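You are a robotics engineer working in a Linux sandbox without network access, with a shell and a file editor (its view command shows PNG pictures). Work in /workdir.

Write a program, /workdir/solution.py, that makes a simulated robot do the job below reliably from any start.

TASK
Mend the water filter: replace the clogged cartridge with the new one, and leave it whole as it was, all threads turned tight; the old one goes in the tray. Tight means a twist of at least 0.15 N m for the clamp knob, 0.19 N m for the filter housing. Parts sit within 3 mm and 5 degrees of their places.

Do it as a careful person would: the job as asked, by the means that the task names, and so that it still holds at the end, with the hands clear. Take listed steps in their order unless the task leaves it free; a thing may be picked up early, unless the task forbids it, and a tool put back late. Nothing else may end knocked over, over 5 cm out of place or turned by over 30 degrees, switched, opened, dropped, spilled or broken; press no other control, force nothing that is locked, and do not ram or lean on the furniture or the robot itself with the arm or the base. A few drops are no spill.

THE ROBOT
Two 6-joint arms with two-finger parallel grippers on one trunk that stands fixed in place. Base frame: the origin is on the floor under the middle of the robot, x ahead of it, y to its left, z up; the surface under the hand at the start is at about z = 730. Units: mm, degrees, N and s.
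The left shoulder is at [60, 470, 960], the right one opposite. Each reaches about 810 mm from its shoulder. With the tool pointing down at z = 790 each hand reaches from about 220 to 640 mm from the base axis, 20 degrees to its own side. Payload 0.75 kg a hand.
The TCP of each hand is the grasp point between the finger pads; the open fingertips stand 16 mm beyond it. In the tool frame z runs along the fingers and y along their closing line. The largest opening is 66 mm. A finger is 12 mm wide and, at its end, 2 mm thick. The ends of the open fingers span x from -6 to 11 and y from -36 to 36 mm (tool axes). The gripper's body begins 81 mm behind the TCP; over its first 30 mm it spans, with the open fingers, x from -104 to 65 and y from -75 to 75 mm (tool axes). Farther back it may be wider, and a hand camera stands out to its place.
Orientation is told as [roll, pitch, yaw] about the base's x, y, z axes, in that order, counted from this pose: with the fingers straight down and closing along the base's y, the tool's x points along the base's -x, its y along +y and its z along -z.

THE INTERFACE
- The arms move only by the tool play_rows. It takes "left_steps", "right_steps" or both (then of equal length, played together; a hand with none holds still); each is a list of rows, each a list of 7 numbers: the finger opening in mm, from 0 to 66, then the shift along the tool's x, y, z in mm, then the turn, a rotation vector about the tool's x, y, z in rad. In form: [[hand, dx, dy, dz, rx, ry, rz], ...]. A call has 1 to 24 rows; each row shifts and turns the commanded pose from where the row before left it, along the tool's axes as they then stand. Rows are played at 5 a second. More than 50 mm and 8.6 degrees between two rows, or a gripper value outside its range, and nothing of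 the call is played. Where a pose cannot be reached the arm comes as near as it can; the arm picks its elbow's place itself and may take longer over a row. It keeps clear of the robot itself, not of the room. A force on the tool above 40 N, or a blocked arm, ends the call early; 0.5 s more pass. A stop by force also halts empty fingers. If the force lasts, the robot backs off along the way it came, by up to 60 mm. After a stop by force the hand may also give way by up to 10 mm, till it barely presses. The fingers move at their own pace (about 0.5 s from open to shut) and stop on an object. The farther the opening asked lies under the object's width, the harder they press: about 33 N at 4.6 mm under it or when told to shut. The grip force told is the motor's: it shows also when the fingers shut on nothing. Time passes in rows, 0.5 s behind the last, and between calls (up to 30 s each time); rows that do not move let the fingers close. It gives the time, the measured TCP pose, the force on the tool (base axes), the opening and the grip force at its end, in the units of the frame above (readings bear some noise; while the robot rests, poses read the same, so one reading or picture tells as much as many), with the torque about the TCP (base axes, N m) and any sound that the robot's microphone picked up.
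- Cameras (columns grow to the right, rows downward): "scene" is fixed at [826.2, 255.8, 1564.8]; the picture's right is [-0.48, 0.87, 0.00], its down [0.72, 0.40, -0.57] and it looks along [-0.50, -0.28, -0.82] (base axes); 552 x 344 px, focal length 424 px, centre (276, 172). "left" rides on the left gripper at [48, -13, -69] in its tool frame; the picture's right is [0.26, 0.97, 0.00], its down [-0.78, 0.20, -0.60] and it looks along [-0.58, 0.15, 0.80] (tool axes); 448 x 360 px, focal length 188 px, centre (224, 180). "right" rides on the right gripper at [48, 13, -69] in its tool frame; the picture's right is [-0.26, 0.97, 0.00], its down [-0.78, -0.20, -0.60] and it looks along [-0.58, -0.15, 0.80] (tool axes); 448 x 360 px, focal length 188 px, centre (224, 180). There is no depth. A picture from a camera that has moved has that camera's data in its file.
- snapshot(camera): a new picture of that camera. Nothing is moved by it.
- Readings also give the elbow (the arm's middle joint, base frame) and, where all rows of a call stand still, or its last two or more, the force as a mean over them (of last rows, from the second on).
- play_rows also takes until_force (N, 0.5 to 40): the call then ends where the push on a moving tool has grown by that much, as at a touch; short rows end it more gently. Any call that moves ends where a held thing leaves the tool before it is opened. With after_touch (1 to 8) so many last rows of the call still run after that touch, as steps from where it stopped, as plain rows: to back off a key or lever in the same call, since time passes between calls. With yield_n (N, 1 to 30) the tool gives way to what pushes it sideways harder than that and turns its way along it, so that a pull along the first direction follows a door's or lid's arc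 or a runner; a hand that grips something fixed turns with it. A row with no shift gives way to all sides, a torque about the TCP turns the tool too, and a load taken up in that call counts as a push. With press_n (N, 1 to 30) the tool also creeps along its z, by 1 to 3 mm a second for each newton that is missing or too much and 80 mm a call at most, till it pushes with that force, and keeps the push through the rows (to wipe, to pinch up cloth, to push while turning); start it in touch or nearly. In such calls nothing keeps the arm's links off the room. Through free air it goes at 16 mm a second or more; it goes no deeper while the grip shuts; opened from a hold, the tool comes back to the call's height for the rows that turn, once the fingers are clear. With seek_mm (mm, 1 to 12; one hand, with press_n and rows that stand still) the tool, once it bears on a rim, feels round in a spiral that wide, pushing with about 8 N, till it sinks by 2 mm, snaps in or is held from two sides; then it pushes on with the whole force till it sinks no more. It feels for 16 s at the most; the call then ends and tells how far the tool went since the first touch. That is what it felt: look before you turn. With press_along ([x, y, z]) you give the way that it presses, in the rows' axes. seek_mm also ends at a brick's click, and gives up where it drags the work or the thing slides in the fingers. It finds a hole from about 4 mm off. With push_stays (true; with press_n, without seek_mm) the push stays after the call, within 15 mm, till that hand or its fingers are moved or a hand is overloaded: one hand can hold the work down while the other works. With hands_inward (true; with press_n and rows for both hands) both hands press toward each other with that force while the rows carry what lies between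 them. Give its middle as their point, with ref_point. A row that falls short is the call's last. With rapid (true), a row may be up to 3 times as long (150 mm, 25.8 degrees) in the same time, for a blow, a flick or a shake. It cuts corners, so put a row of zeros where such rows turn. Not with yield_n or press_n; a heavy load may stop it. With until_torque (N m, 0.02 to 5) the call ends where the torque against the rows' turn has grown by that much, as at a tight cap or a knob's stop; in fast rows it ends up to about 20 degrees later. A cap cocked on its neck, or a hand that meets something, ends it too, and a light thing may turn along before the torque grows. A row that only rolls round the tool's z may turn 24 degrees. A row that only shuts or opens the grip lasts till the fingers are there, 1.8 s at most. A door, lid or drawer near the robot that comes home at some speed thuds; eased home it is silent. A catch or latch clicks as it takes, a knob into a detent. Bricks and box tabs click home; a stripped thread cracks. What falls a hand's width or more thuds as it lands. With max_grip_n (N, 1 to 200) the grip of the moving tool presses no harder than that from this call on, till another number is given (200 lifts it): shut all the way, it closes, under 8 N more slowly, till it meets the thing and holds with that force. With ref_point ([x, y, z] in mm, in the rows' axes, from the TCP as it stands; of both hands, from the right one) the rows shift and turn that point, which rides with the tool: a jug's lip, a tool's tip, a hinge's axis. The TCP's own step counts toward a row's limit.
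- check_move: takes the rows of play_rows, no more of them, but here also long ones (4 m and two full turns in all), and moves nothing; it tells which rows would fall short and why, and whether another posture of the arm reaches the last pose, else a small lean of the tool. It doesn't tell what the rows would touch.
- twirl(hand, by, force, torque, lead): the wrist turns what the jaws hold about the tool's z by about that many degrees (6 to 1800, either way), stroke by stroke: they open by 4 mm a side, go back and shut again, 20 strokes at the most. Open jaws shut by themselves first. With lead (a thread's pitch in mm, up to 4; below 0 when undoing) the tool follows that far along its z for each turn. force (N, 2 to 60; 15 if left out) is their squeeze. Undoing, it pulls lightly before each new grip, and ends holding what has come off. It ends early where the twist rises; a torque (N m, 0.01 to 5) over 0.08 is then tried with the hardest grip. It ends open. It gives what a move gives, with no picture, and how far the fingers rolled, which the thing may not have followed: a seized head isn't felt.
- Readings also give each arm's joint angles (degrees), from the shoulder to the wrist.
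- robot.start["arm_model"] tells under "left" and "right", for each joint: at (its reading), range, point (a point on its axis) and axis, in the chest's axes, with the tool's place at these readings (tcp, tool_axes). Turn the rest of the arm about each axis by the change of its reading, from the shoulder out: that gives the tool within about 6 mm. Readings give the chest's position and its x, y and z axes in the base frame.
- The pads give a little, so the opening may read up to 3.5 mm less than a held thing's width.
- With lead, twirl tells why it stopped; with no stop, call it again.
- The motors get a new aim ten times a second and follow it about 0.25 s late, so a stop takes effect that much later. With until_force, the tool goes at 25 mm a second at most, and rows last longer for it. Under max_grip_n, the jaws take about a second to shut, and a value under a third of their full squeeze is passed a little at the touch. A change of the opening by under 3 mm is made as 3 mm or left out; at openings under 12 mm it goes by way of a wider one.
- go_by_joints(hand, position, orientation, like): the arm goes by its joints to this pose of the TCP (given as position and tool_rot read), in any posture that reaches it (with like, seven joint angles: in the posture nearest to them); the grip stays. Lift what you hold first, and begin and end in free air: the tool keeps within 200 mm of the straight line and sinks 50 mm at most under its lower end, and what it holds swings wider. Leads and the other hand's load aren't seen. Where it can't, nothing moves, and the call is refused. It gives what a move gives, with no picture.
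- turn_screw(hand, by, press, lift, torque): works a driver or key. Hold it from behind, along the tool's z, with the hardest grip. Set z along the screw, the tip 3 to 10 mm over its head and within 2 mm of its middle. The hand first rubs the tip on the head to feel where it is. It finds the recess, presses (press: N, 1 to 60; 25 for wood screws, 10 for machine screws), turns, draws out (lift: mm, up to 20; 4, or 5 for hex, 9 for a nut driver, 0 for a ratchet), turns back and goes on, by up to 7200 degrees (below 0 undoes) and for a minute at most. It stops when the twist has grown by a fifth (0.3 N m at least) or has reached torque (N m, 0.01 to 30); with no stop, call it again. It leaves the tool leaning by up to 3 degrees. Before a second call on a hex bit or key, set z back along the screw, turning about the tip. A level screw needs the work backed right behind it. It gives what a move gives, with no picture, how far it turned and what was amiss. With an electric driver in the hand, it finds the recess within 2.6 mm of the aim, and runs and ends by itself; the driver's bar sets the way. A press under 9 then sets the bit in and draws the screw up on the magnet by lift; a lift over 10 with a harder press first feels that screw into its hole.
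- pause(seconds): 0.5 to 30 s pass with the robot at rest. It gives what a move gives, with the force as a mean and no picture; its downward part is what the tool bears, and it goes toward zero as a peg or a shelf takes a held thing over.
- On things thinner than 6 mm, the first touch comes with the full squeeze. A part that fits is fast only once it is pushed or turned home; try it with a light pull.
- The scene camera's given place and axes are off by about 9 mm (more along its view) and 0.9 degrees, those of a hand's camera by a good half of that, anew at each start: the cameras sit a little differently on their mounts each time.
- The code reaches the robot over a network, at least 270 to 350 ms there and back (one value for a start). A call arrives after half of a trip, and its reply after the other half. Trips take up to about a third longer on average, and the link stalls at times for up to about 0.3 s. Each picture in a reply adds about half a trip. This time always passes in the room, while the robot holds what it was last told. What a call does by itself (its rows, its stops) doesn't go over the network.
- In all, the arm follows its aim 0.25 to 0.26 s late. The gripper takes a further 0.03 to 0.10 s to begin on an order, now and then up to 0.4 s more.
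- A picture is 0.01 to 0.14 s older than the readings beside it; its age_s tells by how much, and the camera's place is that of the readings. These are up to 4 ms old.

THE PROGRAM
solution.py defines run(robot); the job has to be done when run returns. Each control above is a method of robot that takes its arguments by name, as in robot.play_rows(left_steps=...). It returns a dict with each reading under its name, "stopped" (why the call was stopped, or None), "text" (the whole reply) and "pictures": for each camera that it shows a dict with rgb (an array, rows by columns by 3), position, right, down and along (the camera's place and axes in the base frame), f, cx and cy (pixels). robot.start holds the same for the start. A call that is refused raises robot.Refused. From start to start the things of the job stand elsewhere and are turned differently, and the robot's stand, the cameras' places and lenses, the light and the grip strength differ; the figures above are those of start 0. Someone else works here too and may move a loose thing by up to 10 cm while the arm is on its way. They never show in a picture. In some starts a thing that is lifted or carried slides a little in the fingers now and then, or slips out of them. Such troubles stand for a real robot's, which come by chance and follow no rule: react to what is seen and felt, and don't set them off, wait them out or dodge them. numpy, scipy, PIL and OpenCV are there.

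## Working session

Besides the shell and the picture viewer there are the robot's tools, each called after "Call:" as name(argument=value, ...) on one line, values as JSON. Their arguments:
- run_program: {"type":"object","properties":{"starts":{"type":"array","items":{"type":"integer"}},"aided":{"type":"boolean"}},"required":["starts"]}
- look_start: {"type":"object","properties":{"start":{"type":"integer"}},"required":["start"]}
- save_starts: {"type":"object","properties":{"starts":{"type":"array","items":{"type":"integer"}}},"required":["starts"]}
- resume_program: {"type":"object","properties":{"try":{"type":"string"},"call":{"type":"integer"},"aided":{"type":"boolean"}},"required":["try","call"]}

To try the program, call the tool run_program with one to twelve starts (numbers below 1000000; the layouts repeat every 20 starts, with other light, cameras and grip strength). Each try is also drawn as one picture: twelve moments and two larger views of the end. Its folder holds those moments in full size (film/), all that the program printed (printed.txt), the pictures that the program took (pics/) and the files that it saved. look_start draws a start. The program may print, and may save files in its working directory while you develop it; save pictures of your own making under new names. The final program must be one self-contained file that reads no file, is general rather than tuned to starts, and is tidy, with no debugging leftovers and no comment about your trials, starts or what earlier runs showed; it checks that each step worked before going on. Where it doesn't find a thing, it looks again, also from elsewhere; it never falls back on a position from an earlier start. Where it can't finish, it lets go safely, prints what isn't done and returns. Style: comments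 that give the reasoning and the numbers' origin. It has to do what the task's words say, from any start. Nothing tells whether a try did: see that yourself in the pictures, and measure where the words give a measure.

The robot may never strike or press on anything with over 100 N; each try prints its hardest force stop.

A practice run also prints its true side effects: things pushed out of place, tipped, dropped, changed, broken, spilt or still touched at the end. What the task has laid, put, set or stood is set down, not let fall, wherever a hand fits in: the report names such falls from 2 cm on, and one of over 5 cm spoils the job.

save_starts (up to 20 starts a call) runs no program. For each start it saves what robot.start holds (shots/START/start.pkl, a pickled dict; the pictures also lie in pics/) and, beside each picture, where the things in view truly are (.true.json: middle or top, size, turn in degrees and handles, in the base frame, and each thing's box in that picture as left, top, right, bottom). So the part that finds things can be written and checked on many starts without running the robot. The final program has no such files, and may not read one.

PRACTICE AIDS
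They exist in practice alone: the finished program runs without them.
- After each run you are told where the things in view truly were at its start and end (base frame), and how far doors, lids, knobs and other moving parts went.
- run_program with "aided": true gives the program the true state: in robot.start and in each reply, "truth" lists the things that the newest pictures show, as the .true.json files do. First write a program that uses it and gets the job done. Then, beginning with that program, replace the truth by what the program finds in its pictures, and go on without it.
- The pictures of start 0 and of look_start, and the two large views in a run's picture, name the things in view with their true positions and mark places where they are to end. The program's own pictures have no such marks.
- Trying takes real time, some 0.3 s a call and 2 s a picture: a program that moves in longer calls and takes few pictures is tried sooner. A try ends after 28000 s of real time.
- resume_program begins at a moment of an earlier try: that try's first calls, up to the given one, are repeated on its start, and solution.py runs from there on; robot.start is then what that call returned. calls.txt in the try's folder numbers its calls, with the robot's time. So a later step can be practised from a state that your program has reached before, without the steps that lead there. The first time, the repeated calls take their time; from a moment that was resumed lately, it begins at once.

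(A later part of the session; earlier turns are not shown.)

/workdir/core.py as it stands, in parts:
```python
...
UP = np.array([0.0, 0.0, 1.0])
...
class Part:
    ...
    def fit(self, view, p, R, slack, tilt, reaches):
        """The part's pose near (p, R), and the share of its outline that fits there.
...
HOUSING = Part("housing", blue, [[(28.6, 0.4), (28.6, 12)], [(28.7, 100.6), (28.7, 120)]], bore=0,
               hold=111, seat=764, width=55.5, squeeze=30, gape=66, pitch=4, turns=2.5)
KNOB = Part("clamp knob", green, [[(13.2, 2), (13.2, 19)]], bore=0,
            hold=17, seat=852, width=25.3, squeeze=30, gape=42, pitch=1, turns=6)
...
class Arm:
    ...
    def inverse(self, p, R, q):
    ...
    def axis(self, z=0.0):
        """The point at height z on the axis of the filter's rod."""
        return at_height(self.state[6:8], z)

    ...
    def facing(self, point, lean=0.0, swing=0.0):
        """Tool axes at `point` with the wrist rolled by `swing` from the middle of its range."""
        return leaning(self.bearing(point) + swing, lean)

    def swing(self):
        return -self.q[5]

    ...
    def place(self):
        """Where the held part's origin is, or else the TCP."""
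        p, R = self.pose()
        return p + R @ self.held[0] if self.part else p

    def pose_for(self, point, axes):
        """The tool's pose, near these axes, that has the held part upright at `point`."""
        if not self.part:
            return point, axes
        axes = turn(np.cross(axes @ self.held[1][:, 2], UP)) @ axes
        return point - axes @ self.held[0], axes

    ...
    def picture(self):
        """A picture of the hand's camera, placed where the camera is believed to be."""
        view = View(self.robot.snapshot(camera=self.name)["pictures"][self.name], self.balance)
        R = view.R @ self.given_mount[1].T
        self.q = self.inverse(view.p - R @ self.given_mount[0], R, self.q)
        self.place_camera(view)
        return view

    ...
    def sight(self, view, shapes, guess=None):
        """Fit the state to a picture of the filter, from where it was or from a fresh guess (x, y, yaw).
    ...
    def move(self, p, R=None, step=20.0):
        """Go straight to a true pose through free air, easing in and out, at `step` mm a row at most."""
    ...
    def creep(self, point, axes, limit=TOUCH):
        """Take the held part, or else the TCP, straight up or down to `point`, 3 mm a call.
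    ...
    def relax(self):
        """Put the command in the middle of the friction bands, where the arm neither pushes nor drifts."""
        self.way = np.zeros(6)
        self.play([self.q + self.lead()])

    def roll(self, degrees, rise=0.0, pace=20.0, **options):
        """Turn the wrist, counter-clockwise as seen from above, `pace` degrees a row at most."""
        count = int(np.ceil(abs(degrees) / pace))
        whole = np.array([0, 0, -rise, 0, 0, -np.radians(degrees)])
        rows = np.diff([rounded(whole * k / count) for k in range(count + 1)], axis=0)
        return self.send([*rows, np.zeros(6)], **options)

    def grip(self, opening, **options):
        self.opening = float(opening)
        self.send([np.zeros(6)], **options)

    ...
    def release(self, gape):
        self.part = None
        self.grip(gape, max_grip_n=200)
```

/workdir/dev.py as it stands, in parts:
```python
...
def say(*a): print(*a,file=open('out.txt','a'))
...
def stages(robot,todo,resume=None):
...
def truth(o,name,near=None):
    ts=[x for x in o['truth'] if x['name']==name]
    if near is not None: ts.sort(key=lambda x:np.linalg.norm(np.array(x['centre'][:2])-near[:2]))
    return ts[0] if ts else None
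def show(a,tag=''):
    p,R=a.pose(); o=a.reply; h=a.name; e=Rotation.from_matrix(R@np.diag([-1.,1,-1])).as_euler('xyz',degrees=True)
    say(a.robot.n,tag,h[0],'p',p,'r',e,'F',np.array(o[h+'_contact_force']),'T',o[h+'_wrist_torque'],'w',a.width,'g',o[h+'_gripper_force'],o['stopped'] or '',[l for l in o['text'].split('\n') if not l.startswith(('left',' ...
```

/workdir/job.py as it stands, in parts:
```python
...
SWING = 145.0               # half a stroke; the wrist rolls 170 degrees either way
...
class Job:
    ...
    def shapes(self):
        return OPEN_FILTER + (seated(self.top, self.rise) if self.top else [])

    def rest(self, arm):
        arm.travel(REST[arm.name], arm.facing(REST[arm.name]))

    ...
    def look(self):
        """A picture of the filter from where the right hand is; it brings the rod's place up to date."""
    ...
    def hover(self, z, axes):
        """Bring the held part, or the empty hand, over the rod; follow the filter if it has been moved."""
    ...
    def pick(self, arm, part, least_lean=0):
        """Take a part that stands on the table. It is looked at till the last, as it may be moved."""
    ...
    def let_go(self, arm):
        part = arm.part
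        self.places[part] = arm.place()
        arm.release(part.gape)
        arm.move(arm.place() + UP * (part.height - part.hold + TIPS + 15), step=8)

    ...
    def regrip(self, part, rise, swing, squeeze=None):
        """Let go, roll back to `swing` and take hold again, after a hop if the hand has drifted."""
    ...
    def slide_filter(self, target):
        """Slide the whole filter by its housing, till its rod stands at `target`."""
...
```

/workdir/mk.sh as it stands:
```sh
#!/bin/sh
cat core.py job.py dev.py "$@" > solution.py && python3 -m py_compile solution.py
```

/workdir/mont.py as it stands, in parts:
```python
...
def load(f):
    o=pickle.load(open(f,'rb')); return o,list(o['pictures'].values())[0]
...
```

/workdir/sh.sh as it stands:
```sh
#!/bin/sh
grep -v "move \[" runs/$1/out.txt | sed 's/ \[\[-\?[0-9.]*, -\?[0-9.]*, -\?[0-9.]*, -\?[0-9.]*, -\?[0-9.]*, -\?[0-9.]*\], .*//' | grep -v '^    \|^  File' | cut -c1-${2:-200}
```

```bash
cd /workdir && ./sh.sh 022_start4 170 | head -230; ls runs
```

```text
===== a job.begin()
3 survey left mount 0.99 [476. -20.   0.]
5 confirm True (221, 83, 227) [-0.27, -0.15, -1.34, 0.5, 0.23, 2.77, 492.48, -20.96, -1.1]
7 confirm True (228, 118, 240) [-0.26, -0.2, -1.37, 0.57, 0.06, 2.35, 492.01, -22.13, -1.26]
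9 confirm True (203, 124, 217) [-0.02, -0.16, -1.37, 0.31, 0.57, 4.01, 493.83, -22.21, -0.75]
   clogged [np.float32(14.721152), np.float32(76.9072), np.float32(85.77155)]
13 survey right mount 0.99 [490.  -18.   -3.4]
15 confirm True (301, 182, 322) [0.53, -0.08, -2.3, 1.81, -0.81, 6.21, 487.74, -34.4, -0.16]
17 confirm True (272, 143, 280) [0.66, -0.16, -2.1, 1.67, -1.71, 6.71, 487.6, -34.0, 0.75]
19 confirm True (361, 221, 385) [0.87, -0.33, -2.03, 1.43, -1.88, 7.41, 488.67, -32.01, 0.83]
   clogged [np.float32(81.015915), np.float32(75.071594), np.float32(58.778492)]
STATE a call 19 t 45.0
===== b job.draw_near(); job.centre_camera()
22 look True (284, 203, 332) [0.84, -0.33, -2.0, 1.3, -1.44, 6.91, 489.89, -32.82, 0.57]
   creep to 874.5 worst [1.4 1.8 3.7 3. ] [[-1.3, -1.8, -1.6, -0.2], [-0.8, -0.2, -2.9, -1.0], [-0.1, 0.1, -1.5, 0.4], [0.1, 0.3, 1.2, 1.6], [0.8, 0.8, -0.5, 2.1]]
40 slide r p [481.4 -42.5 875.9] r [  0.3 -16.5  43.8] F [14.5 23.  -1. ] T [-0.44, -0.15, 0.27] w 55.4 g 31.8  
41 slide r p [475.7 -61.4 875.9] r [  0.7 -16.4  43.9] F [10.3 24.8 -1.1] T [-0.53, -0.21, 0.24] w 55.2 g 31.8  
42 slide r p [474.8 -86.9 876.1] r [  1.1 -16.   43.5] F [ 8.2 23.8 -0.9] T [-0.51, -0.03, 0.12] w 55.2 g 31.8  
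43 slide r p [ 475.3 -110.9  876. ] r [  1.1 -16.1  43.2] F [ 6.4 24.1 -0.6] T [-0.52, -0.05, 0.08] w 55.2 g 31.3  
44 slide r p [ 477.4 -140.3  876.3] r [  1.4 -16.   43.1] F [ 4.5 15.3  0.4] T [-0.04, -0.07, 0.17] w 55.2 g 31.2  
48 look True (276, 198, 318) [0.67, -0.21, -2.05, 1.37, -1.45, 4.97, 476.98, -140.68, 0.11]
50 look True (228, 114, 283) [0.48, -0.31, -2.56, 1.15, -0.7, 3.76, 477.21, -139.4, -1.08]
   centre 0.6302083333333334
   centre 0.6302083333333334
   centre 0.5054347826086957
   camera off [-1.82, -0.67] [0.016]
STATE b call 57 t 98.9
===== c job.take_out(HOUSING)
60 look True (248, 154, 336) [0.48, -0.42, -2.51, 1.01, -0.79, 3.15, 478.7, -140.47, -0.56]
   creep to 875.0 worst [1.2 1.4 2.5 3.6] [[-0.2, -0.4, -0.1, 1.1], [0.0, 0.2, 0.7, 1.9], [0.4, 0.3, 0.7, 2.9], [0.4, -1.1, 0.3, 2.1], [0.4, -0.5, -0.0, 3.1]]
76 undo 1 r p [ 480.2 -141.4  879.2] r [   0.1    0.2 -176.9] F [1.7 1.9 1.4] T [-0.76, -0.09, -0.05] w 54.9 g 33.0  
79 look True (280, 196, 369) [0.5, -0.45, -2.39, 0.87, -0.87, 3.01, 478.83, -139.8, -0.43]
   off [-0.5  0.1  0.8]
81 undo 2 r p [ 480.3 -141.1  881.5] r [  -0.1    0.2 -176.2] F [-1.9  0.7 -4.8] T [-0.5, -0.07, -0.07] w 56.3 g 32.7  
84 look True (270, 186, 381) [0.5, -0.45, -2.36, 0.83, -0.89, 2.96, 478.93, -139.58, -0.41]
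   off [-1.1 -0.1  0.8]
86 undo 3 r p [ 479.7 -140.2  884.7] r [  -0.2    0.1 -176.2] F [-4.6 -2.7 -0.3] T [-0.03, -0.29, -0.08] w 56.3 g 32.8  
89 look True (293, 204, 368) [0.5, -0.46, -2.37, 0.79, -0.89, 3.05, 479.04, -139.36, -0.42]
   off [-0.8  0.1  1.5]
91 undo 4 r p [ 480.3 -139.7  886.7] r [  -0.3    0.3 -176.2] F [-0.9 -0.6 -2.8] T [0.22, -0.22, -0.03] w 54.9 g 33.1  
   creep to 895.6 worst [0.4 0.5 1.9 5.7] [[-0.1, 0.1, -0.4, -4.4], [0.2, 0.2, -0.9, -4.3], [-0.4, 0.5, -1.9, -5.7], [0.3, -0.4, -1.9, -4.3]]
   creep to 985.3 worst [1.  1.4 3.6 5.5] [[0.3, 0.0, -0.6, -4.2], [0.2, 0.3, -1.2, -3.7], [-0.3, 0.2, -3.2, -5.4], [0.0, 0.4, 0.5, -4.9], [-0.0, 0.3, 0.3, -4.8]]
   hold housing share 0.60 [0.44, 0.58, 1.5] tilt [0.5 0.3 0. ]
   creep blocked at 841.2 [[0.2, 0.5, 0.7, 2.8], [-0.1, 0.0, -0.0, 2.3], [0.1, 0.2, 0.7, 2.2], [-0.7, 0.0, 0.4, 1.7], [-0.0, -0.2, 1.2, 12.9]]
STATE c call 140 t 219.0
===== d job.take_out(KNOB)
146 look True (261, 105, 288) [0.49, -0.47, -2.37, 0.74, -0.89, 2.85, 479.13, -139.13, -0.48]
   creep to 869.6 worst [1.7 0.9 1.6 3.1] [[0.0, 0.1, 0.8, 2.9], [0.1, 0.2, 0.2, 2.4], [-0.3, 0.1, 0.2, 2.0], [-0.0, 0.1, -0.0, 3.1], [0.2, 0.4, 0.6, 2.6]]
160 undo 1 r p [ 479.2 -140.   867.9] r [   0.1    0.  -177. ] F [ 0.1 -0.9  1. ] T [-0.03, -0.27, 0.0] w 25.8 g 32.5  
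163 look True (224, 103, 301) [0.47, -0.54, -2.33, 0.74, -0.89, 2.15, 479.0, -138.9, -0.36]
   off [-1.5  0.  -1.5]
165 undo 2 r p [ 479.6 -139.6  868.8] r [   0.    0. -176.] F [ 0.9  2.  -0.1] T [-0.23, -0.07, -0.02] w 25.8 g 32.6  
168 look True (234, 106, 300) [0.47, -0.54, -2.34, 0.72, -0.88, 2.19, 479.22, -138.78, -0.34]
   off [-0.8 -0.  -1.2]
170 undo 3 r p [ 479.9 -139.6  870. ] r [  -0.1    0.1 -176.2] F [-3.2 -3.   0. ] T [-0.06, -0.14, -0.07] w 25.8 g 33.1  
173 look True (232, 104, 293) [0.47, -0.54, -2.34, 0.68, -0.89, 2.14, 479.15, -138.94, -0.34]
   off [-1.3 -0.  -1.4]
175 undo 4 r p [ 479.9 -139.5  870.4] r [  -0.     0.1 -176.1] F [-2.  -1.  -0.8] T [-0.21, -0.1, -0.07] w 25.8 g 32.5  
178 look True (230, 102, 297) [0.47, -0.54, -2.35, 0.67, -0.89, 2.11, 479.22, -138.7, -0.31]
   off [-0.8  0.2 -0.5]
180 undo 5 r p [ 480.3 -139.5  872.1] r [  -0.1    0.2 -176.1] F [5.2 5.5 2.2] T [-0.38, 0.08, -0.03] w 25.8 g 33.2  
183 look True (251, 108, 293) [0.47, -0.54, -2.35, 0.68, -0.88, 1.99, 479.35, -138.43, -0.26]
   off [-1.4  0.4 -0.8]
185 undo 6 r p [ 480.2 -139.5  872.5] r [  -0.1    0.2 -176. ] F [5.5 2.4 0.4] T [-0.32, 0.11, -0.04] w 25.8 g 32.6  
188 look True (240, 109, 294) [0.46, -0.54, -2.35, 0.65, -0.88, 2.08, 479.22, -138.42, -0.27]
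   off [-0.7  0.4 -0. ]
190 undo 7 r p [ 480.7 -139.5  873.9] r [  -0.1    0.4 -175.9] F [8.4 4.8 6.3] T [-0.37, 0.2, -0.01] w 25.8 g 33.4  
193 look True (255, 111, 293) [0.46, -0.54, -2.35, 0.65, -0.87, 2.11, 479.23, -138.39, -0.2]
   off [-0.6  0.1  0.5]
195 undo 8 r p [ 480.3 -139.2  875.3] r [  -0.     0.4 -176.1] F [5.7 4.9 2.9] T [-0.13, 0.17, -0.01] w 25.8 g 32.9  
   creep to 886.4 worst [0.6 0.4 3.8 5.6] [[-0.2, -0.4, -2.0, -3.7], [-0.6, -0.2, -3.2, -5.6], [-0.6, -0.1, -3.8, -5.5], [-0.3, 0.2, -0.5, -0.7]]
   creep to 886.8 worst [0.1 0.5 0.2 2.2] [[0.1, 0.5, -0.2, -2.2]]
   hold clamp knob share 0.58 [-0.17, 0.43, 1.07] tilt [ 0.1 -0.1  0. ]
   creep blocked at 746.6 [[1.3, 0.2, 0.3, 2.3], [-0.3, -0.4, -0.2, 3.1], [-0.9, -0.2, -0.2, 2.8], [0.2, -0.1, 0.8, 4.3], [0.6, -0.1, 3.5, 11.4]]
STATE d call 216 t 359.4
===== e job.take_out(PLATE)
221 look True (207, 71, 290) [0.47, -0.56, -2.28, 0.83, -0.9, 1.8, 479.23, -138.03, -0.37]
   creep to 858.5 worst [1.6 1.4 4.8 6.4] [[-1.0, 0.1, -2.2, 0.4], [-0.9, -0.8, -0.5, 1.9], [-0.0, -0.7, 0.7, 3.2], [0.4, -0.4, 1.1, 2.6], [0.1, -0.1, 1.5, 6.4]]
   creep to 865.5 worst [0.9 0.7 4.1 4.6] [[0.4, -0.3, 0.9, -4.3], [0.5, -0.2, -1.6, -2.3], [-0.4, -0.3, -4.1, -4.5], [-0.9, -0.7, -3.5, -4.6]]
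   creep to 891.5 worst [0.9 2.4 2.9 5.3] [[-0.6, -0.4, 0.4, -3.3], [-0.1, -0.2, -1.2, -4.6], [-0.7, -0.2, -1.4, -5.3], [-0.3, 2.1, 0.1, -3.3], [0.4, 2.4, 0.5, -3.5]]
   hold seal plate share 0.49 [1.44, 0.43, 1.58] tilt [0.  0.9 0. ]
   creep blocked at 750.9 [[0.2, 0.2, 0.6, 2.8], [0.1, -0.4, 0.3, 2.7], [0.8, -0.0, 1.6, 2.5], [0.6, -0.1, 0.8, 3.7], [1.2, -0.1, 3.6, 8.3]]
STATE e call 260 t 418.5
===== f job.take_out(CLOGGED); job.rest(r)
265 look True (318, 148, 398) [0.5, -0.48, -2.22, 0.95, -0.94, 2.22, 478.27, -138.64, -0.38]
   creep to 827.6 worst [1.7 1.2 7.8 3.4] [[0.1, -0.1, -0.0, 1.7], [-1.3, 0.2, -2.8, 0.3], [-1.2, 0.4, -1.0, 2.0], [-0.5, -0.3, -0.2, 1.5], [0.6, -0.5, 1.6, 1.9]]
   creep to 837.8 worst [1.  0.4 4.1 4.6] [[-0.5, -0.4, -2.0, -3.1], [0.3, -0.4, -1.9, -3.4], [-0.4, -0.3, -4.1, -4.6], [1.0, -0.4, -0.2, -2.1]]
   creep to 931.9 worst [1.5 1.  2.6 6. ] [[-0.1, 0.2, 1.0, -4.9], [0.2, -0.1, -1.1, -4.1], [0.2, -0.1, -0.5, -2.9], [0.1, 0.5, 2.2, -3.6], [-0.0, -0.2, -0.1, -5.2]]
   hold clogged cartridge share 0.70 [2.58, 0.44, 2.73] tilt [-0.3  1.3 -0. ]
   creep blocked at 792.7 [[-3.7, -0.7, -3.0, 2.2], [-2.1, -0.9, -1.4, 1.9], [-2.0, -0.9, -2.2, 2.2], [-2.2, -0.9, -0.8, 3.0], [-2.1, -0.9, 1.9, 7.1]]
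STATE f call 339 t 525.0
===== g job.discard()
   tray room 68.0
   locate clogged cartridge [322.  18. 795.] [322.6  16.7 794.4] share 0.84
   locate clogged cartridge [324.   16.  794.4] [324.4  13.9 794.9] share 0.88
   locate clogged cartridge [324.   14.  794.9] [324.5  13.3 795.2] share 0.82
   creep to 795.8 worst [2.3 1.3 1.8 3. ] [[-0.5, -0.8, 0.2, 2.6], [0.1, 0.1, -0.2, 1.6], [-0.6, 0.6, 0.2, 3.0], [-1.3, -0.2, -1.4, 2.1], [2.3, -0.1, 0.6, 2.8]]
   hold clogged cartridge share 0.65 [2.63, 0.47, 0.85] tilt [ 0.5 -0.5 -0. ]
   creep to 806.4 worst [2.3 0.9 2.3 4.9] [[1.3, 0.1, -2.3, -2.7], [2.3, 0.9, -1.0, -2.5], [2.1, -0.8, 0.2, -4.9]]
   tray room 52.0
   hold clogged cartridge share 0.64 [2.38, 0.58, 0.86] tilt [-0.4  1.  -0. ]
   creep blocked at 799.8 [[0.7, -3.1, 0.8, 1.9], [-0.7, -2.5, 0.4, 2.2], [-1.1, -2.1, -0.9, 1.8], [-0.5, -1.4, 1.3, 5.8], [1.7, -1.0, 3.9, 9.6]]
   locate clogged cartridge [482. 292. 796.] [483.  292.1 796.1] share 0.86
   in tray by 58.0
STATE g call 386 t 599.4
===== h job.fetch_new()
   locate new cartridge [478. 128. 795.] [478.1 128.8 802. ] share 0.85
   locate new cartridge [478. 126. 802.] [477.7 126.6 805.6] share 0.89
   locate new cartridge [476.  128.  805.6] [478.1 126.4 805.5] share 0.94
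   creep to 806.1 worst [2.4 1.6 2.6 3.1] [[0.1, -0.2, 1.0, 2.3], [1.0, 1.1, 1.7, 2.4], [0.1, 0.2, 0.7, 3.1], [-1.0, 0.2, -1.7, 1.5], [-0.0, 0.2, 0.6, 1.9]]
   hold new cartridge share 0.78 [-0.47, 0.36, 1.93] tilt [-0.4 -0.8  0. ]
   creep to 812.0 worst [1.2 0.4 3.1 4. ] [[0.4, 0.4, -3.1, -1.7], [1.2, 0.0, -2.1, -3.8], [0.1, -0.3, -1.9, -4.0]]
   hold new cartridge share 0.73 [-0.47, 0.27, 1.88] tilt [ 0.1 -0.5 -0. ]
   creep blocked at 797.0 [[-0.3, 0.8, -1.7, 2.0], [0.4, 0.3, 0.5, 1.4], [-2.0, 0.0, -0.4, 1.6], [-3.1, -0.2, 0.5, 4.0], [-1.9, 0.2, 3.0, 8.4]]
STATE h call 428 t 666.5
===== i job.pick(r,FRESH)
   locate new cartridge [314.   6. 795.] [314.4   8.  794.1] share 0.98
   locate new cartridge [312.    6.  794.1] [313.5   6.8 793.7] share 0.99
   locate new cartridge [312.    4.  793.7] [314.2   6.6 793.2] share 0.97
   creep to 795.0 worst [1.8 1.1 2.5 3.7] [[1.2, -0.1, 1.7, 3.4], [0.1, -0.3, 0.8, 3.7], [-1.3, -0.0, -2.2, 1.3], [0.4, -0.3, -0.5, 2.3], [0.5, 0.4, 1.8, 2.4]]
   hold new cartridge share 0.65 [1.53, 0.26, 2.31] tilt [ 0.1  0.1 -0. ]
   creep to 801.0 worst [0.8 0.7 1.7 4. ] [[-0.4, -0.5, 0.0, -3.7], [-0.8, 0.4, -1.7, -4.0], [0.1, 0.7, -1.1, -3.5]]
STATE i call 456 t 702.5
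===== j job.thread_onto_rod(FRESH,764); show(r); tr(log,"new cartrid
461 look True (155, 40, 161) [0.56, -0.49, -2.24, 0.84, -0.94, 3.58, 478.24, -138.92, -0.12]
   hold new cartridge share 0.47 [1.97, 0.73, 2.06] tilt [-0.4 -0.1 -0. ]
   creep blocked at 827.2 [[-0.0, -0.9, -0.7, 2.0], [0.3, -0.9, 0.3, 3.4], [-0.1, -0.6, 0.5, 3.0], [0.1, -0.6, 1.4, 4.1], [0.6, -0.4, 4.2, 11.3]]
   foot at 765.2 off [  0.7   0.1 827.2] (0, 0)
504  r p [ 478.2 -140.9  829.4] r [  0.1   0.6 -91.7] F [0.6 0.  1.9] T [-0.06, -0.22, 0.01] w 38.9 g 15.6  
   TRUE new cartridge [477.0, -135.0, 800.0] 96.0 0
508 look True (303, 131, 359) [0.54, -0.6, -2.34, 0.83, -0.97, 1.93, 478.4, -139.15, -0.05]
   TRUE new cartridge [477.0, -135.0, 800.0] 96.0 0
STATE j call 509 t 765.5
===== k job.pick(r,PLATE)
   locate seal plate [320. -88. 754.] [322.7 -85.2 752.6] share 0.65
   locate seal plate [320.  -90.  752.6] [321.5 -87.4 751.4] share 0.60
   locate seal plate [320.  -90.  751.4] [321.1 -87.5 751.3] share 0.55
   creep to 751.9 worst [0.8 0.6 1.1 5. ] [[-0.1, 0.5, -1.1, 2.5], [0.8, 0.1, 0.4, 3.2], [0.2, 0.2, -0.1, 2.3], [0.5, 0.6, -0.2, 2.8], [-0.1, 0.4, 0.6, 5.0]]
   hold seal plate share 0.36 [0.92, 0.31, 2.35] tilt [-0.2  0.6  0. ]
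   creep to 758.8 worst [1.2 1.6 1.2 4.7] [[0.1, -0.5, 1.2, -4.2], [-1.2, -0.5, -1.2, -4.4], [-0.6, -1.6, -0.5, -4.7]]
STATE k call 533 t 800.9
===== l job.thread_onto_rod(PLATE,836); show(r); tr(log,"seal plate"
538 look True (196, 51, 212) [0.55, -0.64, -2.34, 0.89, -0.98, 2.2, 478.65, -139.4, -0.16]
   hold seal plate share 0.16 [1.4, 0.3, 1.88] tilt [-0.1  0.  -0. ]
   creep blocked at 872.8 [[0.5, -0.1, -0.9, 2.7], [-0.2, -0.1, -0.8, 3.6], [-0.2, -0.2, 1.1, 4.3], [-0.1, -0.2, 4.0, 6.3], [0.8, -0.3, 6.8, 16.0]]
   foot at 851.8 off [  0.8   0.2 872.8] (0, 0)
   creep to 885.0 worst [1.  0.6 2.6 4.8] [[-0.8, -0.6, -0.4, -3.1], [-0.3, -0.2, -1.9, -4.8], [-0.1, -0.1, -2.6, -4.6], [1.0, -0.4, 0.2, -4.1]]
556 look True (213, 63, 245) [0.56, -0.64, -2.4, 0.93, -0.98, 2.1, 478.48, -139.76, -0.14]
   hold seal plate share 0.12 [1.31, 0.27, 2.14] tilt [-0.3  0.4  0. ]
   creep blocked at 872.7 [[-0.6, -0.7, -3.4, 1.5], [-0.5, -0.6, -0.7, 2.0], [0.0, -0.4, 1.6, 3.0], [0.3, -0.0, 2.1, 3.3], [0.6, -0.3, 4.5, 15.6]]
   foot at 851.7 off [  0.6   0.2 872.7] (0, 0)
   creep to 883.7 worst [0.7 0.3 1.2 5. ] [[0.2, -0.3, -1.2, -4.6], [0.7, -0.3, -1.0, -3.4], [0.6, -0.1, -1.2, -4.7], [0.1, -0.2, -1.1, -5.0]]
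567 look True (211, 61, 241) [0.57, -0.64, -2.45, 0.96, -0.98, 2.17, 478.36, -140.08, -0.14]
   hold seal plate share 0.13 [1.14, 0.34, 2.36] tilt [-0.2  0.3  0. ]
   creep blocked at 856.1 [[0.2, 0.1, 0.4, 3.5], [0.4, -0.1, 2.0, 3.4], [-0.4, 0.3, 0.3, 2.2], [-0.3, 0.4, 2.8, 3.9], [0.0, 0.4, 5.1, 9.8]]
   foot at 835.1 off [  1.    0.3 856.1] [1.2 0. ]
580  r p [ 479.2 -140.7  858.8] r [  0.4   0.4 -91.4] F [ 1.2 -0.3  1.4] T [0.07, -0.13, 0.04] w 22.7 g 33.4  
   TRUE seal plate [477.0, -135.0, 844.0] 140.0 0
   TRUE seal plate [477.0, -235.0, 844.0] -90.0 0
584 look True (261, 103, 290) [0.56, -0.63, -2.47, 0.96, -0.99, 2.45, 478.5, -140.04, -0.09]
   TRUE seal plate [477.0, -135.0, 844.0] 140.0 0
   TRUE seal plate [477.0, -235.0, 844.0] -90.0 0
STATE l call 585 t 861.1
===== m job.pick(r,KNOB)
   locate clamp knob [ 324. -174.  750.] [ 327.7 -172.8  748. ] share 0.96
   locate clamp knob [ 324. -176.  748.] [ 326.5 -174.1  746.2] share 0.98
   locate clamp knob [ 324.  -176.   746.2] [ 325.8 -174.2  746.2] share 0.98
   creep blocked at 747.2 [[-0.5, -0.5, -0.2, 2.8], [-1.4, -0.4, 0.3, 3.4], [-0.1, 0.9, -0.6, 2.3], [-0.1, 0.7, 0.1, 2.7], [0.4, 0.3, 1.1, 8.5]]
   hold clamp knob share 0.46 [1.58, 0.67, 1.0] tilt [-0.  -0.1  0. ]
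   creep to 756.7 worst [0.8 0.3 2.1 5.4] [[-0.8, 0.0, 1.1, -4.8], [0.5, 0.0, 2.1, -4.4], [0.1, 0.3, 0.9, -5.4]]
STATE m call 612 t 898.4
===== n job.thread_onto_rod(KNOB,858); show(r); tr(log,"clamp knob")
617 look True (190, 50, 206) [0.57, -0.64, -2.49, 1.0, -0.99, 2.47, 478.55, -140.2, -0.12]
   hold clamp knob share 0.44 [1.23, 0.34, 1.56] tilt [-0.3  0.4  0. ]
   creep blocked at 873.9 [[-0.6, 0.1, -1.8, 3.1], [-0.5, -0.0, 1.1, 6.5], [0.8, -0.1, 0.5, 1.6], [1.1, -0.2, -0.9, 4.1], [1.1, -0.2, 2.0, 7.6]]
   foot at 856.9 off [  1.    0.5 873.9] (0, 0)
627  r p [ 479.1 -140.9  875.7] r [  0.2  -0.  -91.8] F [-5.3 -4.6 -0.8] T [0.1, -0.07, 0.0] w 25.8 g 33.3  
   TRUE clamp knob [477.0, -135.0, 867.0] 145.0 0
   TRUE clamp knob [477.0, -235.0, 861.0] -90.0 0
STATE n call 628 t 923.5
002_start5
003_start4
003_start5
003_start8
004_start5
005_start5
006_start5
007_start5
008_start5
009_start5
010_start4
010_start5
011_start4
011_start5
012_start5
013_start5
014_start5
015_start4
016_start4
017_start4
018_start10
018_start4
018_start5
018_start6
019_start5
019_start8
020_start5
021_start8
022_start1
022_start3
022_start4
022_start6
023_start4
```

```bash
cd /workdir && cat runs/023_start4/out.txt | cut -c1-220 | tail -32; cat runs/023_start4/printed.txt | tail -20; ls runs/023_start4 | head -50
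```

```text
   fit [-0.11, -0.02, 0.31] 0.77
671 look True (209, 102, 249) [0.59, -0.6, -2.74, 0.95, -1.0, 2.73, 479.54, -140.23, 0.3]
   off [-1.5  0.8  1.4]
STATE o call 672 t 1018.1
===== p 
def ty(name):
    o=log.snapshot(camera='right'); t=truth(o
0 swing 125.8 T 0.02 w 25.2 lag 0.79 None 
1 swing 105.6 T 0.07 w 25.2 lag 0.62 None 
2 swing 85.7 T 0.03 w 25.2 lag 0.71 None 
3 swing 65.9 T 0.02 w 25.2 lag 0.87 None 
4 swing 46.1 T 0.03 w 25.2 lag 1.04 None ([477.0, -135.0, 862.0], -168.0)
5 swing 25.9 T 0.01 w 25.2 lag 0.86 None ([477.0, -135.0, 861.0], 172.0)
6 swing 6.4 T 0.14 w 25.2 lag 1.36 None ([477.0, -135.0, 861.0], 153.0)
7 swing -13.6 T 0.16 w 26.0 lag 1.32 None ([477.0, -135.0, 861.0], 143.0)
8 swing -34.0 T 0.06 w 25.8 lag 0.96 None ([477.0, -135.0, 861.0], 142.0)
9 swing -53.5 T 0.15 w 26.0 lag 1.43 None ([477.0, -135.0, 861.0], 142.0)
10 swing -74.0 T 0.11 w 25.2 lag 0.96 None ([477.0, -135.0, 861.0], 142.0)
11 swing -93.7 T 0.14 w 22.4 lag 1.20 None ([477.0, -135.0, 861.0], 142.0)
12 swing -113.6 T 0.15 w 18.2 lag 1.28 None ([474.0, -136.0, 861.0], 143.0)
Traceback (most recent call last):
  File "solution.py", line 1120, in stages
    try: exec(code,env)
         ~~~~^^^^^^^^^^
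  File "<string>", line 5, in <module>
  File "solution.py", line 700, in roll
    return self.send([*rows, np.zeros(6)], **options)
           ~~~~~~~~~^^^^^^^^^^^^^^^^^^^^^^^^^^^^^^^^^
  File "solution.py", line 606, in send
    raise Lost("the %s slipped out of the %s hand" % (name, self.name))
<run_path>.Lost: the clamp knob slipped out of the right hand

line 700, in roll
    return self.send([*rows, np.zeros(6)], **options)
           ~~~~~~~~~^^^^^^^^^^^^^^^^^^^^^^^^^^^^^^^^^
  File "solution.py", line 606, in send
    raise Lost("the %s slipped out of the %s hand" % (name, self.name))
<run_path>.Lost: the clamp knob slipped out of the right hand

calls.log
calls.txt
film
film.png
log.pkl
out.txt
pics
printed.txt
s_631_right.pkl
s_634_right.pkl
s_637_right.pkl
s_642_right.pkl
s_647_right.pkl
s_652_right.pkl
s_657_right.pkl
s_662_right.pkl
s_665_right.pkl
s_668_right.pkl
s_671_right.pkl
s_678_right.pkl
s_680_right.pkl
s_682_right.pkl
s_684_right.pkl
s_686_right.pkl
s_688_right.pkl
s_690_right.pkl
s_692_right.pkl
s_694_right.pkl
solution.py
start.pkl
state_o.pkl
```

```bash
cd /workdir && cat > x.py <<'EOF'
D='''
def ty(name):
    o=log.snapshot(camera='right'); t=truth(o,name,r.axis()); return t and (t['centre'],t['yaw'])
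def fitrise(part,rise):
    v=r.picture(); r.sight(v,job.shapes()); g=r.axis(part.seat+part.hold+rise); pl,_,sh=part.fit(v,g,np.eye(3),3.,.3,(6,4,2,2)); say('   fit',np.round(pl-g+UP*rise,2).tolist(),'%.2f'%sh)
def curve(name,limit,step):
    for k in range(40):
        r.roll(-step,pace=2); say(k,'swing %.1f'%r.swing(),'T',r.twist,'w',r.width,'lag %.2f'%(r.inverse(*r.command,r.q)-r.q)[5],'F',r.force,r.reply.get('heard'),ty(name) if k%2==0 else '')
        if r.twist>limit or r.reply.get('heard'): break
'''
T=D+'''
job.top=KNOB
for k in range(9):
    job.regrip(KNOB,max(6-k*.805,0),SWING,12); 
    st=r.roll(-290,rise=-.8,until_torque=.08); show(r,'stroke %d'%k); say('swing',r.swing())
    if st: break
say(ty('clamp knob'))
job.regrip(KNOB,0,60,60); show(r,'firm')
curve('clamp knob',.55,4)
job.rise=0; job.let_go(r); say(ty('clamp knob'))
'''
U=D+'''
job.pick(r,HOUSING)
'''
V=D+'''
axes=r.facing(r.axis(),swing=0)
job.hover(871+HOUSING.hold+16,axes)
r.creep(r.axis(850+HOUSING.hold),axes)
r.move(*r.pose_for(r.axis(790+HOUSING.hold),axes),step=5); show(r,'moved'); say(r.place()-r.axis())
job.look()
r.creep(r.axis(764+HOUSING.hold),axes); say('foot',r.place()-r.axis(HOUSING.hold)); r.relax(); show(r)
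job.top=HOUSING; job.rise=10
r.release(66); say(ty('filter housing')); fitrise(HOUSING,10)
'''
W=D+'''
for k in range(6):
    job.regrip(HOUSING,max(10-k*3.22,0),SWING,12); 
    st=r.roll(-290,rise=-3.2,until_torque=.08); show(r,'stroke %d'%k); say('swing',r.swing(),ty('filter housing'))
    if st: break
job.regrip(HOUSING,0,60,60); show(r,'firm')
curve('filter housing',.6,4)
job.rise=0; job.let_go(r); say(ty('filter housing'))
'''
def run(robot):
    stages(robot,[('o',T),('p',U),('q',V),('r',W),('s','job.slide_filter(job.home); job.rest(r)')],resume='022_start4/state_n.pkl')
EOF
./mk.sh x.py; python3 - <<'EOF'
import json,glob
t=json.load(open('/workdir/shots/4/'+sorted(f.split('/')[-1] for f in glob.glob('/workdir/shots/4/*scene*.true.json') or glob.glob('/workdir/shots/4/*.true.json'))[0])) if glob.glob('/workdir/shots/4/*.true.json') else None
print(glob.glob('/workdir/shots/4/*'), glob.glob('/workdir/shots/4/*/*'))
print(t)
EOF
```

```text
['/workdir/shots/4/start.pkl', '/workdir/shots/4/pics'] ['/workdir/shots/4/pics/000_scene.png', '/workdir/shots/4/pics/000_left.json', '/workdir/shots/4/pics/000_left.png', '/workdir/shots/4/pics/000_scene.json', '/workdir/shots/4/pics/000_scene.true.json', '/workdir/shots/4/pics/000_right.true.json', '/workdir/shots/4/pics/000_right.png', '/workdir/shots/4/pics/000_left.true.json', '/workdir/shots/4/pics/000_right.json']
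None
```

```bash
cd /workdir && python3 -c "
import json
t=json.load(open('shots/4/pics/000_scene.true.json'))
for x in (t if isinstance(t,list) else t.get('things',t)): print(x)
" | cut -c1-260
```

```text
{'name': 'water filter base', 'centre': [490.0, -105.0, 828.0], 'size': [328.0, 120.0, 196.0], 'yaw': -90.0, 'tilt': 0, 'foot_top_z': [730.0, 926.0], 'box': [109, 196, 298, 284]}
{'name': 'new cartridge', 'centre': [475.0, 120.0, 774.0], 'size': [40.0, 40.0, 72.0], 'yaw': -90.0, 'tilt': 0, 'foot_top_z': [738.0, 810.0], 'box': [319, 228, 343, 264]}
{'name': 'seal plate', 'centre': [490.0, -28.0, 844.0], 'size': [39.0, 37.0, 16.0], 'yaw': -90.0, 'tilt': 0, 'foot_top_z': [836.0, 852.0], 'box': [245, 228, 262, 235]}
{'name': 'carbon block', 'centre': [490.0, -128.0, 800.0], 'size': [40.0, 40.0, 72.0], 'yaw': -90.0, 'tilt': 0, 'foot_top_z': [764.0, 836.0], 'box': [189, 217, 214, 243]}
{'name': 'seal plate', 'centre': [490.0, -128.0, 844.0], 'size': [39.0, 37.0, 16.0], 'yaw': -90.0, 'tilt': 0, 'foot_top_z': [836.0, 852.0], 'box': [190, 218, 209, 226]}
{'name': 'filter housing', 'centre': [490.0, -28.0, 824.0], 'size': [58.0, 58.0, 120.0], 'yaw': -90.0, 'tilt': 0, 'foot_top_z': [764.0, 884.0], 'box': [234, 198, 268, 258]}
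{'name': 'filter housing', 'centre': [490.0, -128.0, 824.0], 'size': [58.0, 58.0, 120.0], 'yaw': -90.0, 'tilt': 0, 'foot_top_z': [764.0, 884.0], 'box': [179, 190, 219, 250]}
{'name': 'clogged cartridge', 'centre': [490.0, -28.0, 800.0], 'size': [40.0, 40.0, 72.0], 'yaw': -90.0, 'tilt': 0, 'foot_top_z': [764.0, 836.0], 'box': [241, 228, 264, 251]}
{'name': 'filter scrap', 'top': [500.0, 290.0, 734.0], 'size': [116.0, 136.0], 'yaw': -94.0}
{'name': 'cartridge board', 'centre': [475.0, 120.0, 734.0], 'size': [90.0, 90.0, 8.0], 'yaw': -90.0, 'tilt': 0, 'foot_top_z': [730.0, 738.0], 'box': [303, 233, 353, 281]}
{'name': 'tray', 'centre': [500.0, 290.0, 746.0], 'size': [130.0, 150.0, 32.0], 'yaw': -94.0, 'tilt': 0, 'foot_top_z': [730.0, 762.0], 'box': [380, 235, 455, 323]}
```

Call:
resume_program(try="022_start4", call=628, aided=true)

```text
start 4: the program ran to its end; ended at 1096 s after 107 calls; force stops 0; side effects: filter knob is still touched; picture: runs/024_start4/film.png
truly, at the start (base frame, mm): water filter base middle [490.0, -105.0, 828.0], turned -90.0 degrees; new cartridge middle [475.0, 120.0, 774.0], turned -90.0 degrees; seal plate middle [490.0, -28.0, 844.0], turned -90.0 degrees; carbon block middle [490.0, -128.0, 800.0], turned -90.0 degrees; seal plate middle [490.0, -128.0, 844.0], turned -90.0 degrees; filter housing middle [490.0, -28.0, 824.0], turned -90.0 degrees; filter housing middle [490.0, -128.0, 824.0], turned -90.0 degrees; clogged cartridge middle [490.0, -28.0, 800.0], turned -90.0 degrees; filter scrap top [500.0, 290.0, 734.0], turned -94.0 degrees; cartridge board middle [475.0, 120.0, 734.0], turned -90.0 degrees; tray middle [500.0, 290.0, 746.0], turned -94.0 degrees
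truly, at the end (base frame, mm): water filter base middle [477.0, -212.0, 828.0], turned -90.0 degrees; new cartridge middle [477.0, -135.0, 800.0], turned 96.0 degrees; seal plate middle [477.0, -135.0, 844.0], turned 139.0 degrees; carbon block middle [477.0, -235.0, 800.0], turned -90.0 degrees; seal plate middle [477.0, -235.0, 844.0], turned -90.0 degrees; clamp knob middle [477.0, -135.0, 861.0], turned 66.0 degrees; filter housing middle [329.0, -328.0, 790.0], turned -169.0 degrees; filter housing middle [477.0, -235.0, 824.0], turned -90.0 degrees; clogged cartridge middle [483.0, 286.0, 770.0], turned -31.0 degrees; filter scrap top [500.0, 290.0, 734.0], turned -94.0 degrees; cartridge board middle [475.0, 120.0, 734.0], turned -90.0 degrees; tray middle [500.0, 290.0, 746.0], turned -94.0 degrees
line 700, in roll
    return self.send([*rows, np.zeros(6)], **options)
           ~~~~~~~~~^^^^^^^^^^^^^^^^^^^^^^^^^^^^^^^^^
  File "solution.py", line 606, in send
    raise Lost("the %s slipped out of the %s hand" % (name, self.name))
<run_path>.Lost: the clamp knob slipped out of the right hand
```

```bash
cd /workdir; grep -v "^ *File\|^    " runs/024_start4/out.txt | cut -c1-200 | tail -60
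```

```text
651 look True (210, 105, 247) [0.59, -0.6, -2.68, 0.94, -1.02, 2.89, 479.07, -140.03, 0.3]
   off [-1.   1.5  3. ]
653 stroke 4 r p [ 479.4 -140.2  874.1] r [   0.5    0.  -105.5] F [-2.7 -2.2 -0.1] T [-0.01, -0.09, 0.03] w 25.2 g 9.6  
swing -144.83463757049665
656 look True (213, 107, 255) [0.6, -0.59, -2.68, 0.94, -1.02, 2.8, 479.12, -139.92, 0.28]
   off [-1.3  1.   1.9]
658 stroke 5 r p [ 479.2 -140.6  871.9] r [   0.5    0.1 -105.7] F [3.4 2.  0.7] T [-0.13, 0.29, 0.04] w 25.2 g 9.7  
swing -145.10165001665527
661 look True (209, 100, 248) [0.6, -0.59, -2.69, 0.94, -1.02, 2.76, 479.26, -140.01, 0.28]
   off [-0.7  1.4  4.3]
   move [1.0, -1.0, 8.0] err [-0.5  0.4 -3.2] [-0.05, -0.27, -0.14, 0.01, 0.15, -0.0] [-1. -1. -1.  1.  1.  1.]
   creep to 870.7 worst [0.4 0.4 0.5 2.9] [[0.3, 0.4, -0.5, 2.3], [-0.4, 0.2, -0.1, 2.9], [-0.1, 0.3, 0.5, 2.5]] [[-0.05, -1.63, -0.21, -0.23, -0.44, 0.04], [0.25, 0.32, 0.53, -0.09, 0.2, 0.43]]
668 stroke 6 r p [ 479.4 -141.3  869.5] r [   0.    -0.3 -106.8] F [-3.  -3.4  0.8] T [0.18, -0.1, 0.01] w 25.2 g 9.4  
swing -146.0317244925181
671 look True (199, 99, 242) [0.6, -0.59, -2.71, 0.95, -1.01, 2.75, 479.15, -140.08, 0.28]
   off [-2.2  3.1  1.8]
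   move [2.0, -3.0, 10.0] err [-0.1 -0.3 -2. ] [0.07, -0.45, 0.43, -0.1, -0.43, 0.21] [-1. -1. -1. -1.  1.  1.]
   creep to 869.9 worst [2.  1.4 1.7 3.8] [[2.0, 1.4, 0.1, 3.8], [1.1, 0.8, -0.6, 2.0], [-0.7, 0.1, -1.7, 3.2], [-0.3, 0.1, 0.5, 2.1]] [[-0.13, -1.69, 0.03, -0.19, -0.51, -0.08], [0.17, 0.11, 0.78, -0
679 stroke 7 r p [ 478.8 -140.6  869.2] r [ -0.1  -0.1 -25.8] F [-0.5  0.4  2. ] T [0.11, -0.04, -0.16] w 25.5 g 10.2 stopped in row 12 (right hand): the torque grew by the amount asked; the commanded
swing -64.97443047842623
([477.0, -135.0, 861.0], 83.0)
683 look True (140, 54, 183) [0.6, -0.59, -2.67, 1.0, -1.0, 2.52, 478.99, -140.46, 0.29]
   off [0.2 1.  0. ]
684 firm r p [ 479.3 -141.1  868.8] r [-0.  0. 99.] F [2.1 0.9 0.7] T [0.02, 0.18, 0.01] w 25.8 g 33.2  
0 swing 57.5 T 0.3 w 25.8 lag 2.57 F [0.8, 1.1, 0.3] None ([477.0, -135.0, 861.0], 81.0)
1 swing 53.3 T 0.23 w 25.5 lag 2.32 F [-3.6, -3.4, -0.7] None 
2 swing 48.6 T 0.1 w 25.2 lag 1.65 F [-5.9, -4.0, 1.0] None ([477.0, -135.0, 861.0], 81.0)
3 swing 45.1 T 0.17 w 24.9 lag 2.12 F [1.2, 1.1, 1.4] None 
4 swing 41.4 T 0.36 w 24.6 lag 2.53 F [4.3, 3.3, 3.5] None ([477.0, -135.0, 861.0], 81.0)
5 swing 37.3 T 0.29 w 24.6 lag 2.41 F [0.6, -0.6, -1.0] None 
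6 swing 33.9 T 0.42 w 24.6 lag 2.96 F [-5.0, -4.9, -1.1] None ([477.0, -135.0, 861.0], 75.0)
7 swing 30.1 T 0.45 w 24.9 lag 3.16 F [2.1, 1.0, 1.2] None 
8 swing 26.3 T 0.51 w 24.9 lag 3.46 F [1.5, -0.2, 1.8] None ([477.0, -135.0, 861.0], 70.0)
9 swing 22.5 T 0.52 w 25.2 lag 3.61 F [-0.2, -1.7, 2.0] None 
10 swing 18.1 T 0.47 w 25.5 lag 3.23 F [0.6, -0.3, 1.4] None ([477.0, -135.0, 861.0], 68.0)
11 swing 13.8 T 0.45 w 25.5 lag 2.93 F [-4.9, -4.4, 1.9] None 
12 swing 8.9 T 0.2 w 25.5 lag 2.06 F [-5.1, -5.7, 4.4] None ([477.0, -135.0, 861.0], 67.0)
13 swing 4.9 T 0.27 w 24.9 lag 2.09 F [-0.6, -1.4, 7.8] None 
14 swing 1.2 T 0.3 w 24.6 lag 2.39 F [-4.2, -3.5, 7.4] None ([477.0, -135.0, 861.0], 67.0)
15 swing -3.2 T 0.16 w 24.6 lag 1.93 F [-4.6, -3.6, 5.4] None 
16 swing -7.1 T 0.27 w 24.6 lag 2.04 F [-8.3, -6.2, 0.4] None ([477.0, -135.0, 861.0], 67.0)
17 swing -10.8 T 0.28 w 24.6 lag 2.37 F [-3.5, -2.5, 0.8] None 
18 swing -14.3 T 0.44 w 24.9 lag 2.91 F [-9.2, -7.4, 0.8] None ([477.0, -135.0, 861.0], 67.0)
19 swing -18.2 T 0.45 w 25.2 lag 3.05 F [-12.7, -8.4, 0.4] None 
20 swing -23.4 T 0.26 w 24.9 lag 1.79 F [-3.8, -2.6, 3.8] None ([477.0, -135.0, 861.0], 67.0)
21 swing -26.7 T 0.39 w 24.9 lag 2.54 F [-7.3, -4.3, 4.2] None 
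22 swing -31.0 T 0.25 w 24.4 lag 2.26 F [-7.6, -4.7, 5.4] None ([477.0, -135.0, 861.0], 67.0)
23 swing -35.3 T 0.23 w 24.4 lag 2.00 F [-11.7, -6.6, 0.6] None 
24 swing -38.0 T 0.53 w 24.4 lag 3.21 F [-9.2, -6.3, 1.7] None ([477.0, -135.0, 861.0], 66.0)
25 swing -42.3 T 0.41 w 24.4 lag 2.98 F [-10.7, -6.0, 1.8] None 
26 swing -46.9 T 0.37 w 23.8 lag 2.39 F [-5.8, -2.6, 6.7] None ([477.0, -135.0, 861.0], 66.0)
27 swing -51.3 T 0.28 w 23.2 lag 2.01 F [-3.7, -0.5, 8.3] None 
28 swing -56.6 T -0.08 w 22.1 lag 0.70 F [-13.2, -5.6, -0.2] None ([477.0, -135.0, 861.0], 66.0)
29 swing -60.3 T -0.01 w 21.3 lag 1.00 F [-14.1, -6.3, 0.4] None 
30 swing -64.0 T 0.14 w 21.0 lag 1.35 F [-10.5, -2.8, 0.9] None ([477.0, -135.0, 861.0], 66.0)
31 swing -67.6 T 0.27 w 20.4 lag 1.74 F [-4.9, 1.1, 5.3] None 
32 swing -71.6 T 0.19 w 20.2 lag 1.75 F [-6.0, 0.1, 3.0] None ([477.0, -135.0, 861.0], 66.0)
Traceback (most recent call last):
<run_path>.Lost: the clamp knob slipped out of the right hand
```

```bash
cd /workdir
grep "stopped in row" runs/024_start4/calls.log | cut -c1-600
python3 - <<'EOF'
s=open('/workdir/x.py').read()
s=s.replace("curve('clamp knob',.55,4)","curve('clamp knob',.35,2)").replace("curve('filter housing',.6,4)","curve('filter housing',.6,3)")
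s=s.replace("if k%2==0 else ''","if k%3==0 else ''")
open('/workdir/x.py','w').write(s)
EOF
./mk.sh x.py
```

```text
679 play_ r t=1035 p=[474.3,-132.6,869.2] r=[1.9,1.9,-27.5] F=[-0.5,0.4,2.0] T=[0.11,-0.04,-0.16] w=25.5 g=10.2 stopped in row 12 (right hand): the torque grew by the amount asked; the commanded pose is now the measured one {'stopped in row 12 (right hand)': 'the torque grew by the amount asked; the commanded pose is now the measured one'}
```

Call:
resume_program(try="022_start4", call=628, aided=true)

```text
start 4: the program ran to its end; ended at 1252 s after 205 calls; force stops 0; side effects: none; picture: runs/025_start4/film.png
truly, at the start (base frame, mm): water filter base middle [490.0, -105.0, 828.0], turned -90.0 degrees; new cartridge middle [475.0, 120.0, 774.0], turned -90.0 degrees; seal plate middle [490.0, -28.0, 844.0], turned -90.0 degrees; carbon block middle [490.0, -128.0, 800.0], turned -90.0 degrees; seal plate middle [490.0, -128.0, 844.0], turned -90.0 degrees; filter housing middle [490.0, -28.0, 824.0], turned -90.0 degrees; filter housing middle [490.0, -128.0, 824.0], turned -90.0 degrees; clogged cartridge middle [490.0, -28.0, 800.0], turned -90.0 degrees; filter scrap top [500.0, 290.0, 734.0], turned -94.0 degrees; cartridge board middle [475.0, 120.0, 734.0], turned -90.0 degrees; tray middle [500.0, 290.0, 746.0], turned -94.0 degrees
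truly, at the end (base frame, mm): water filter base middle [499.0, -132.0, 828.0], turned -91.0 degrees; new cartridge middle [500.0, -55.0, 800.0], turned 96.0 degrees; seal plate middle [501.0, -55.0, 844.0], turned 139.0 degrees; carbon block middle [499.0, -155.0, 800.0], turned -91.0 degrees; seal plate middle [499.0, -155.0, 844.0], turned -91.0 degrees; filter housing middle [501.0, -55.0, 824.0], turned 25.0 degrees; filter housing middle [499.0, -155.0, 824.0], turned -91.0 degrees; clogged cartridge middle [483.0, 286.0, 770.0], turned -31.0 degrees; filter scrap top [500.0, 290.0, 734.0], turned -94.0 degrees; tray middle [500.0, 290.0, 746.0], turned -94.0 degrees; cartridge board middle [475.0, 120.0, 734.0], turned -90.0 degrees
```

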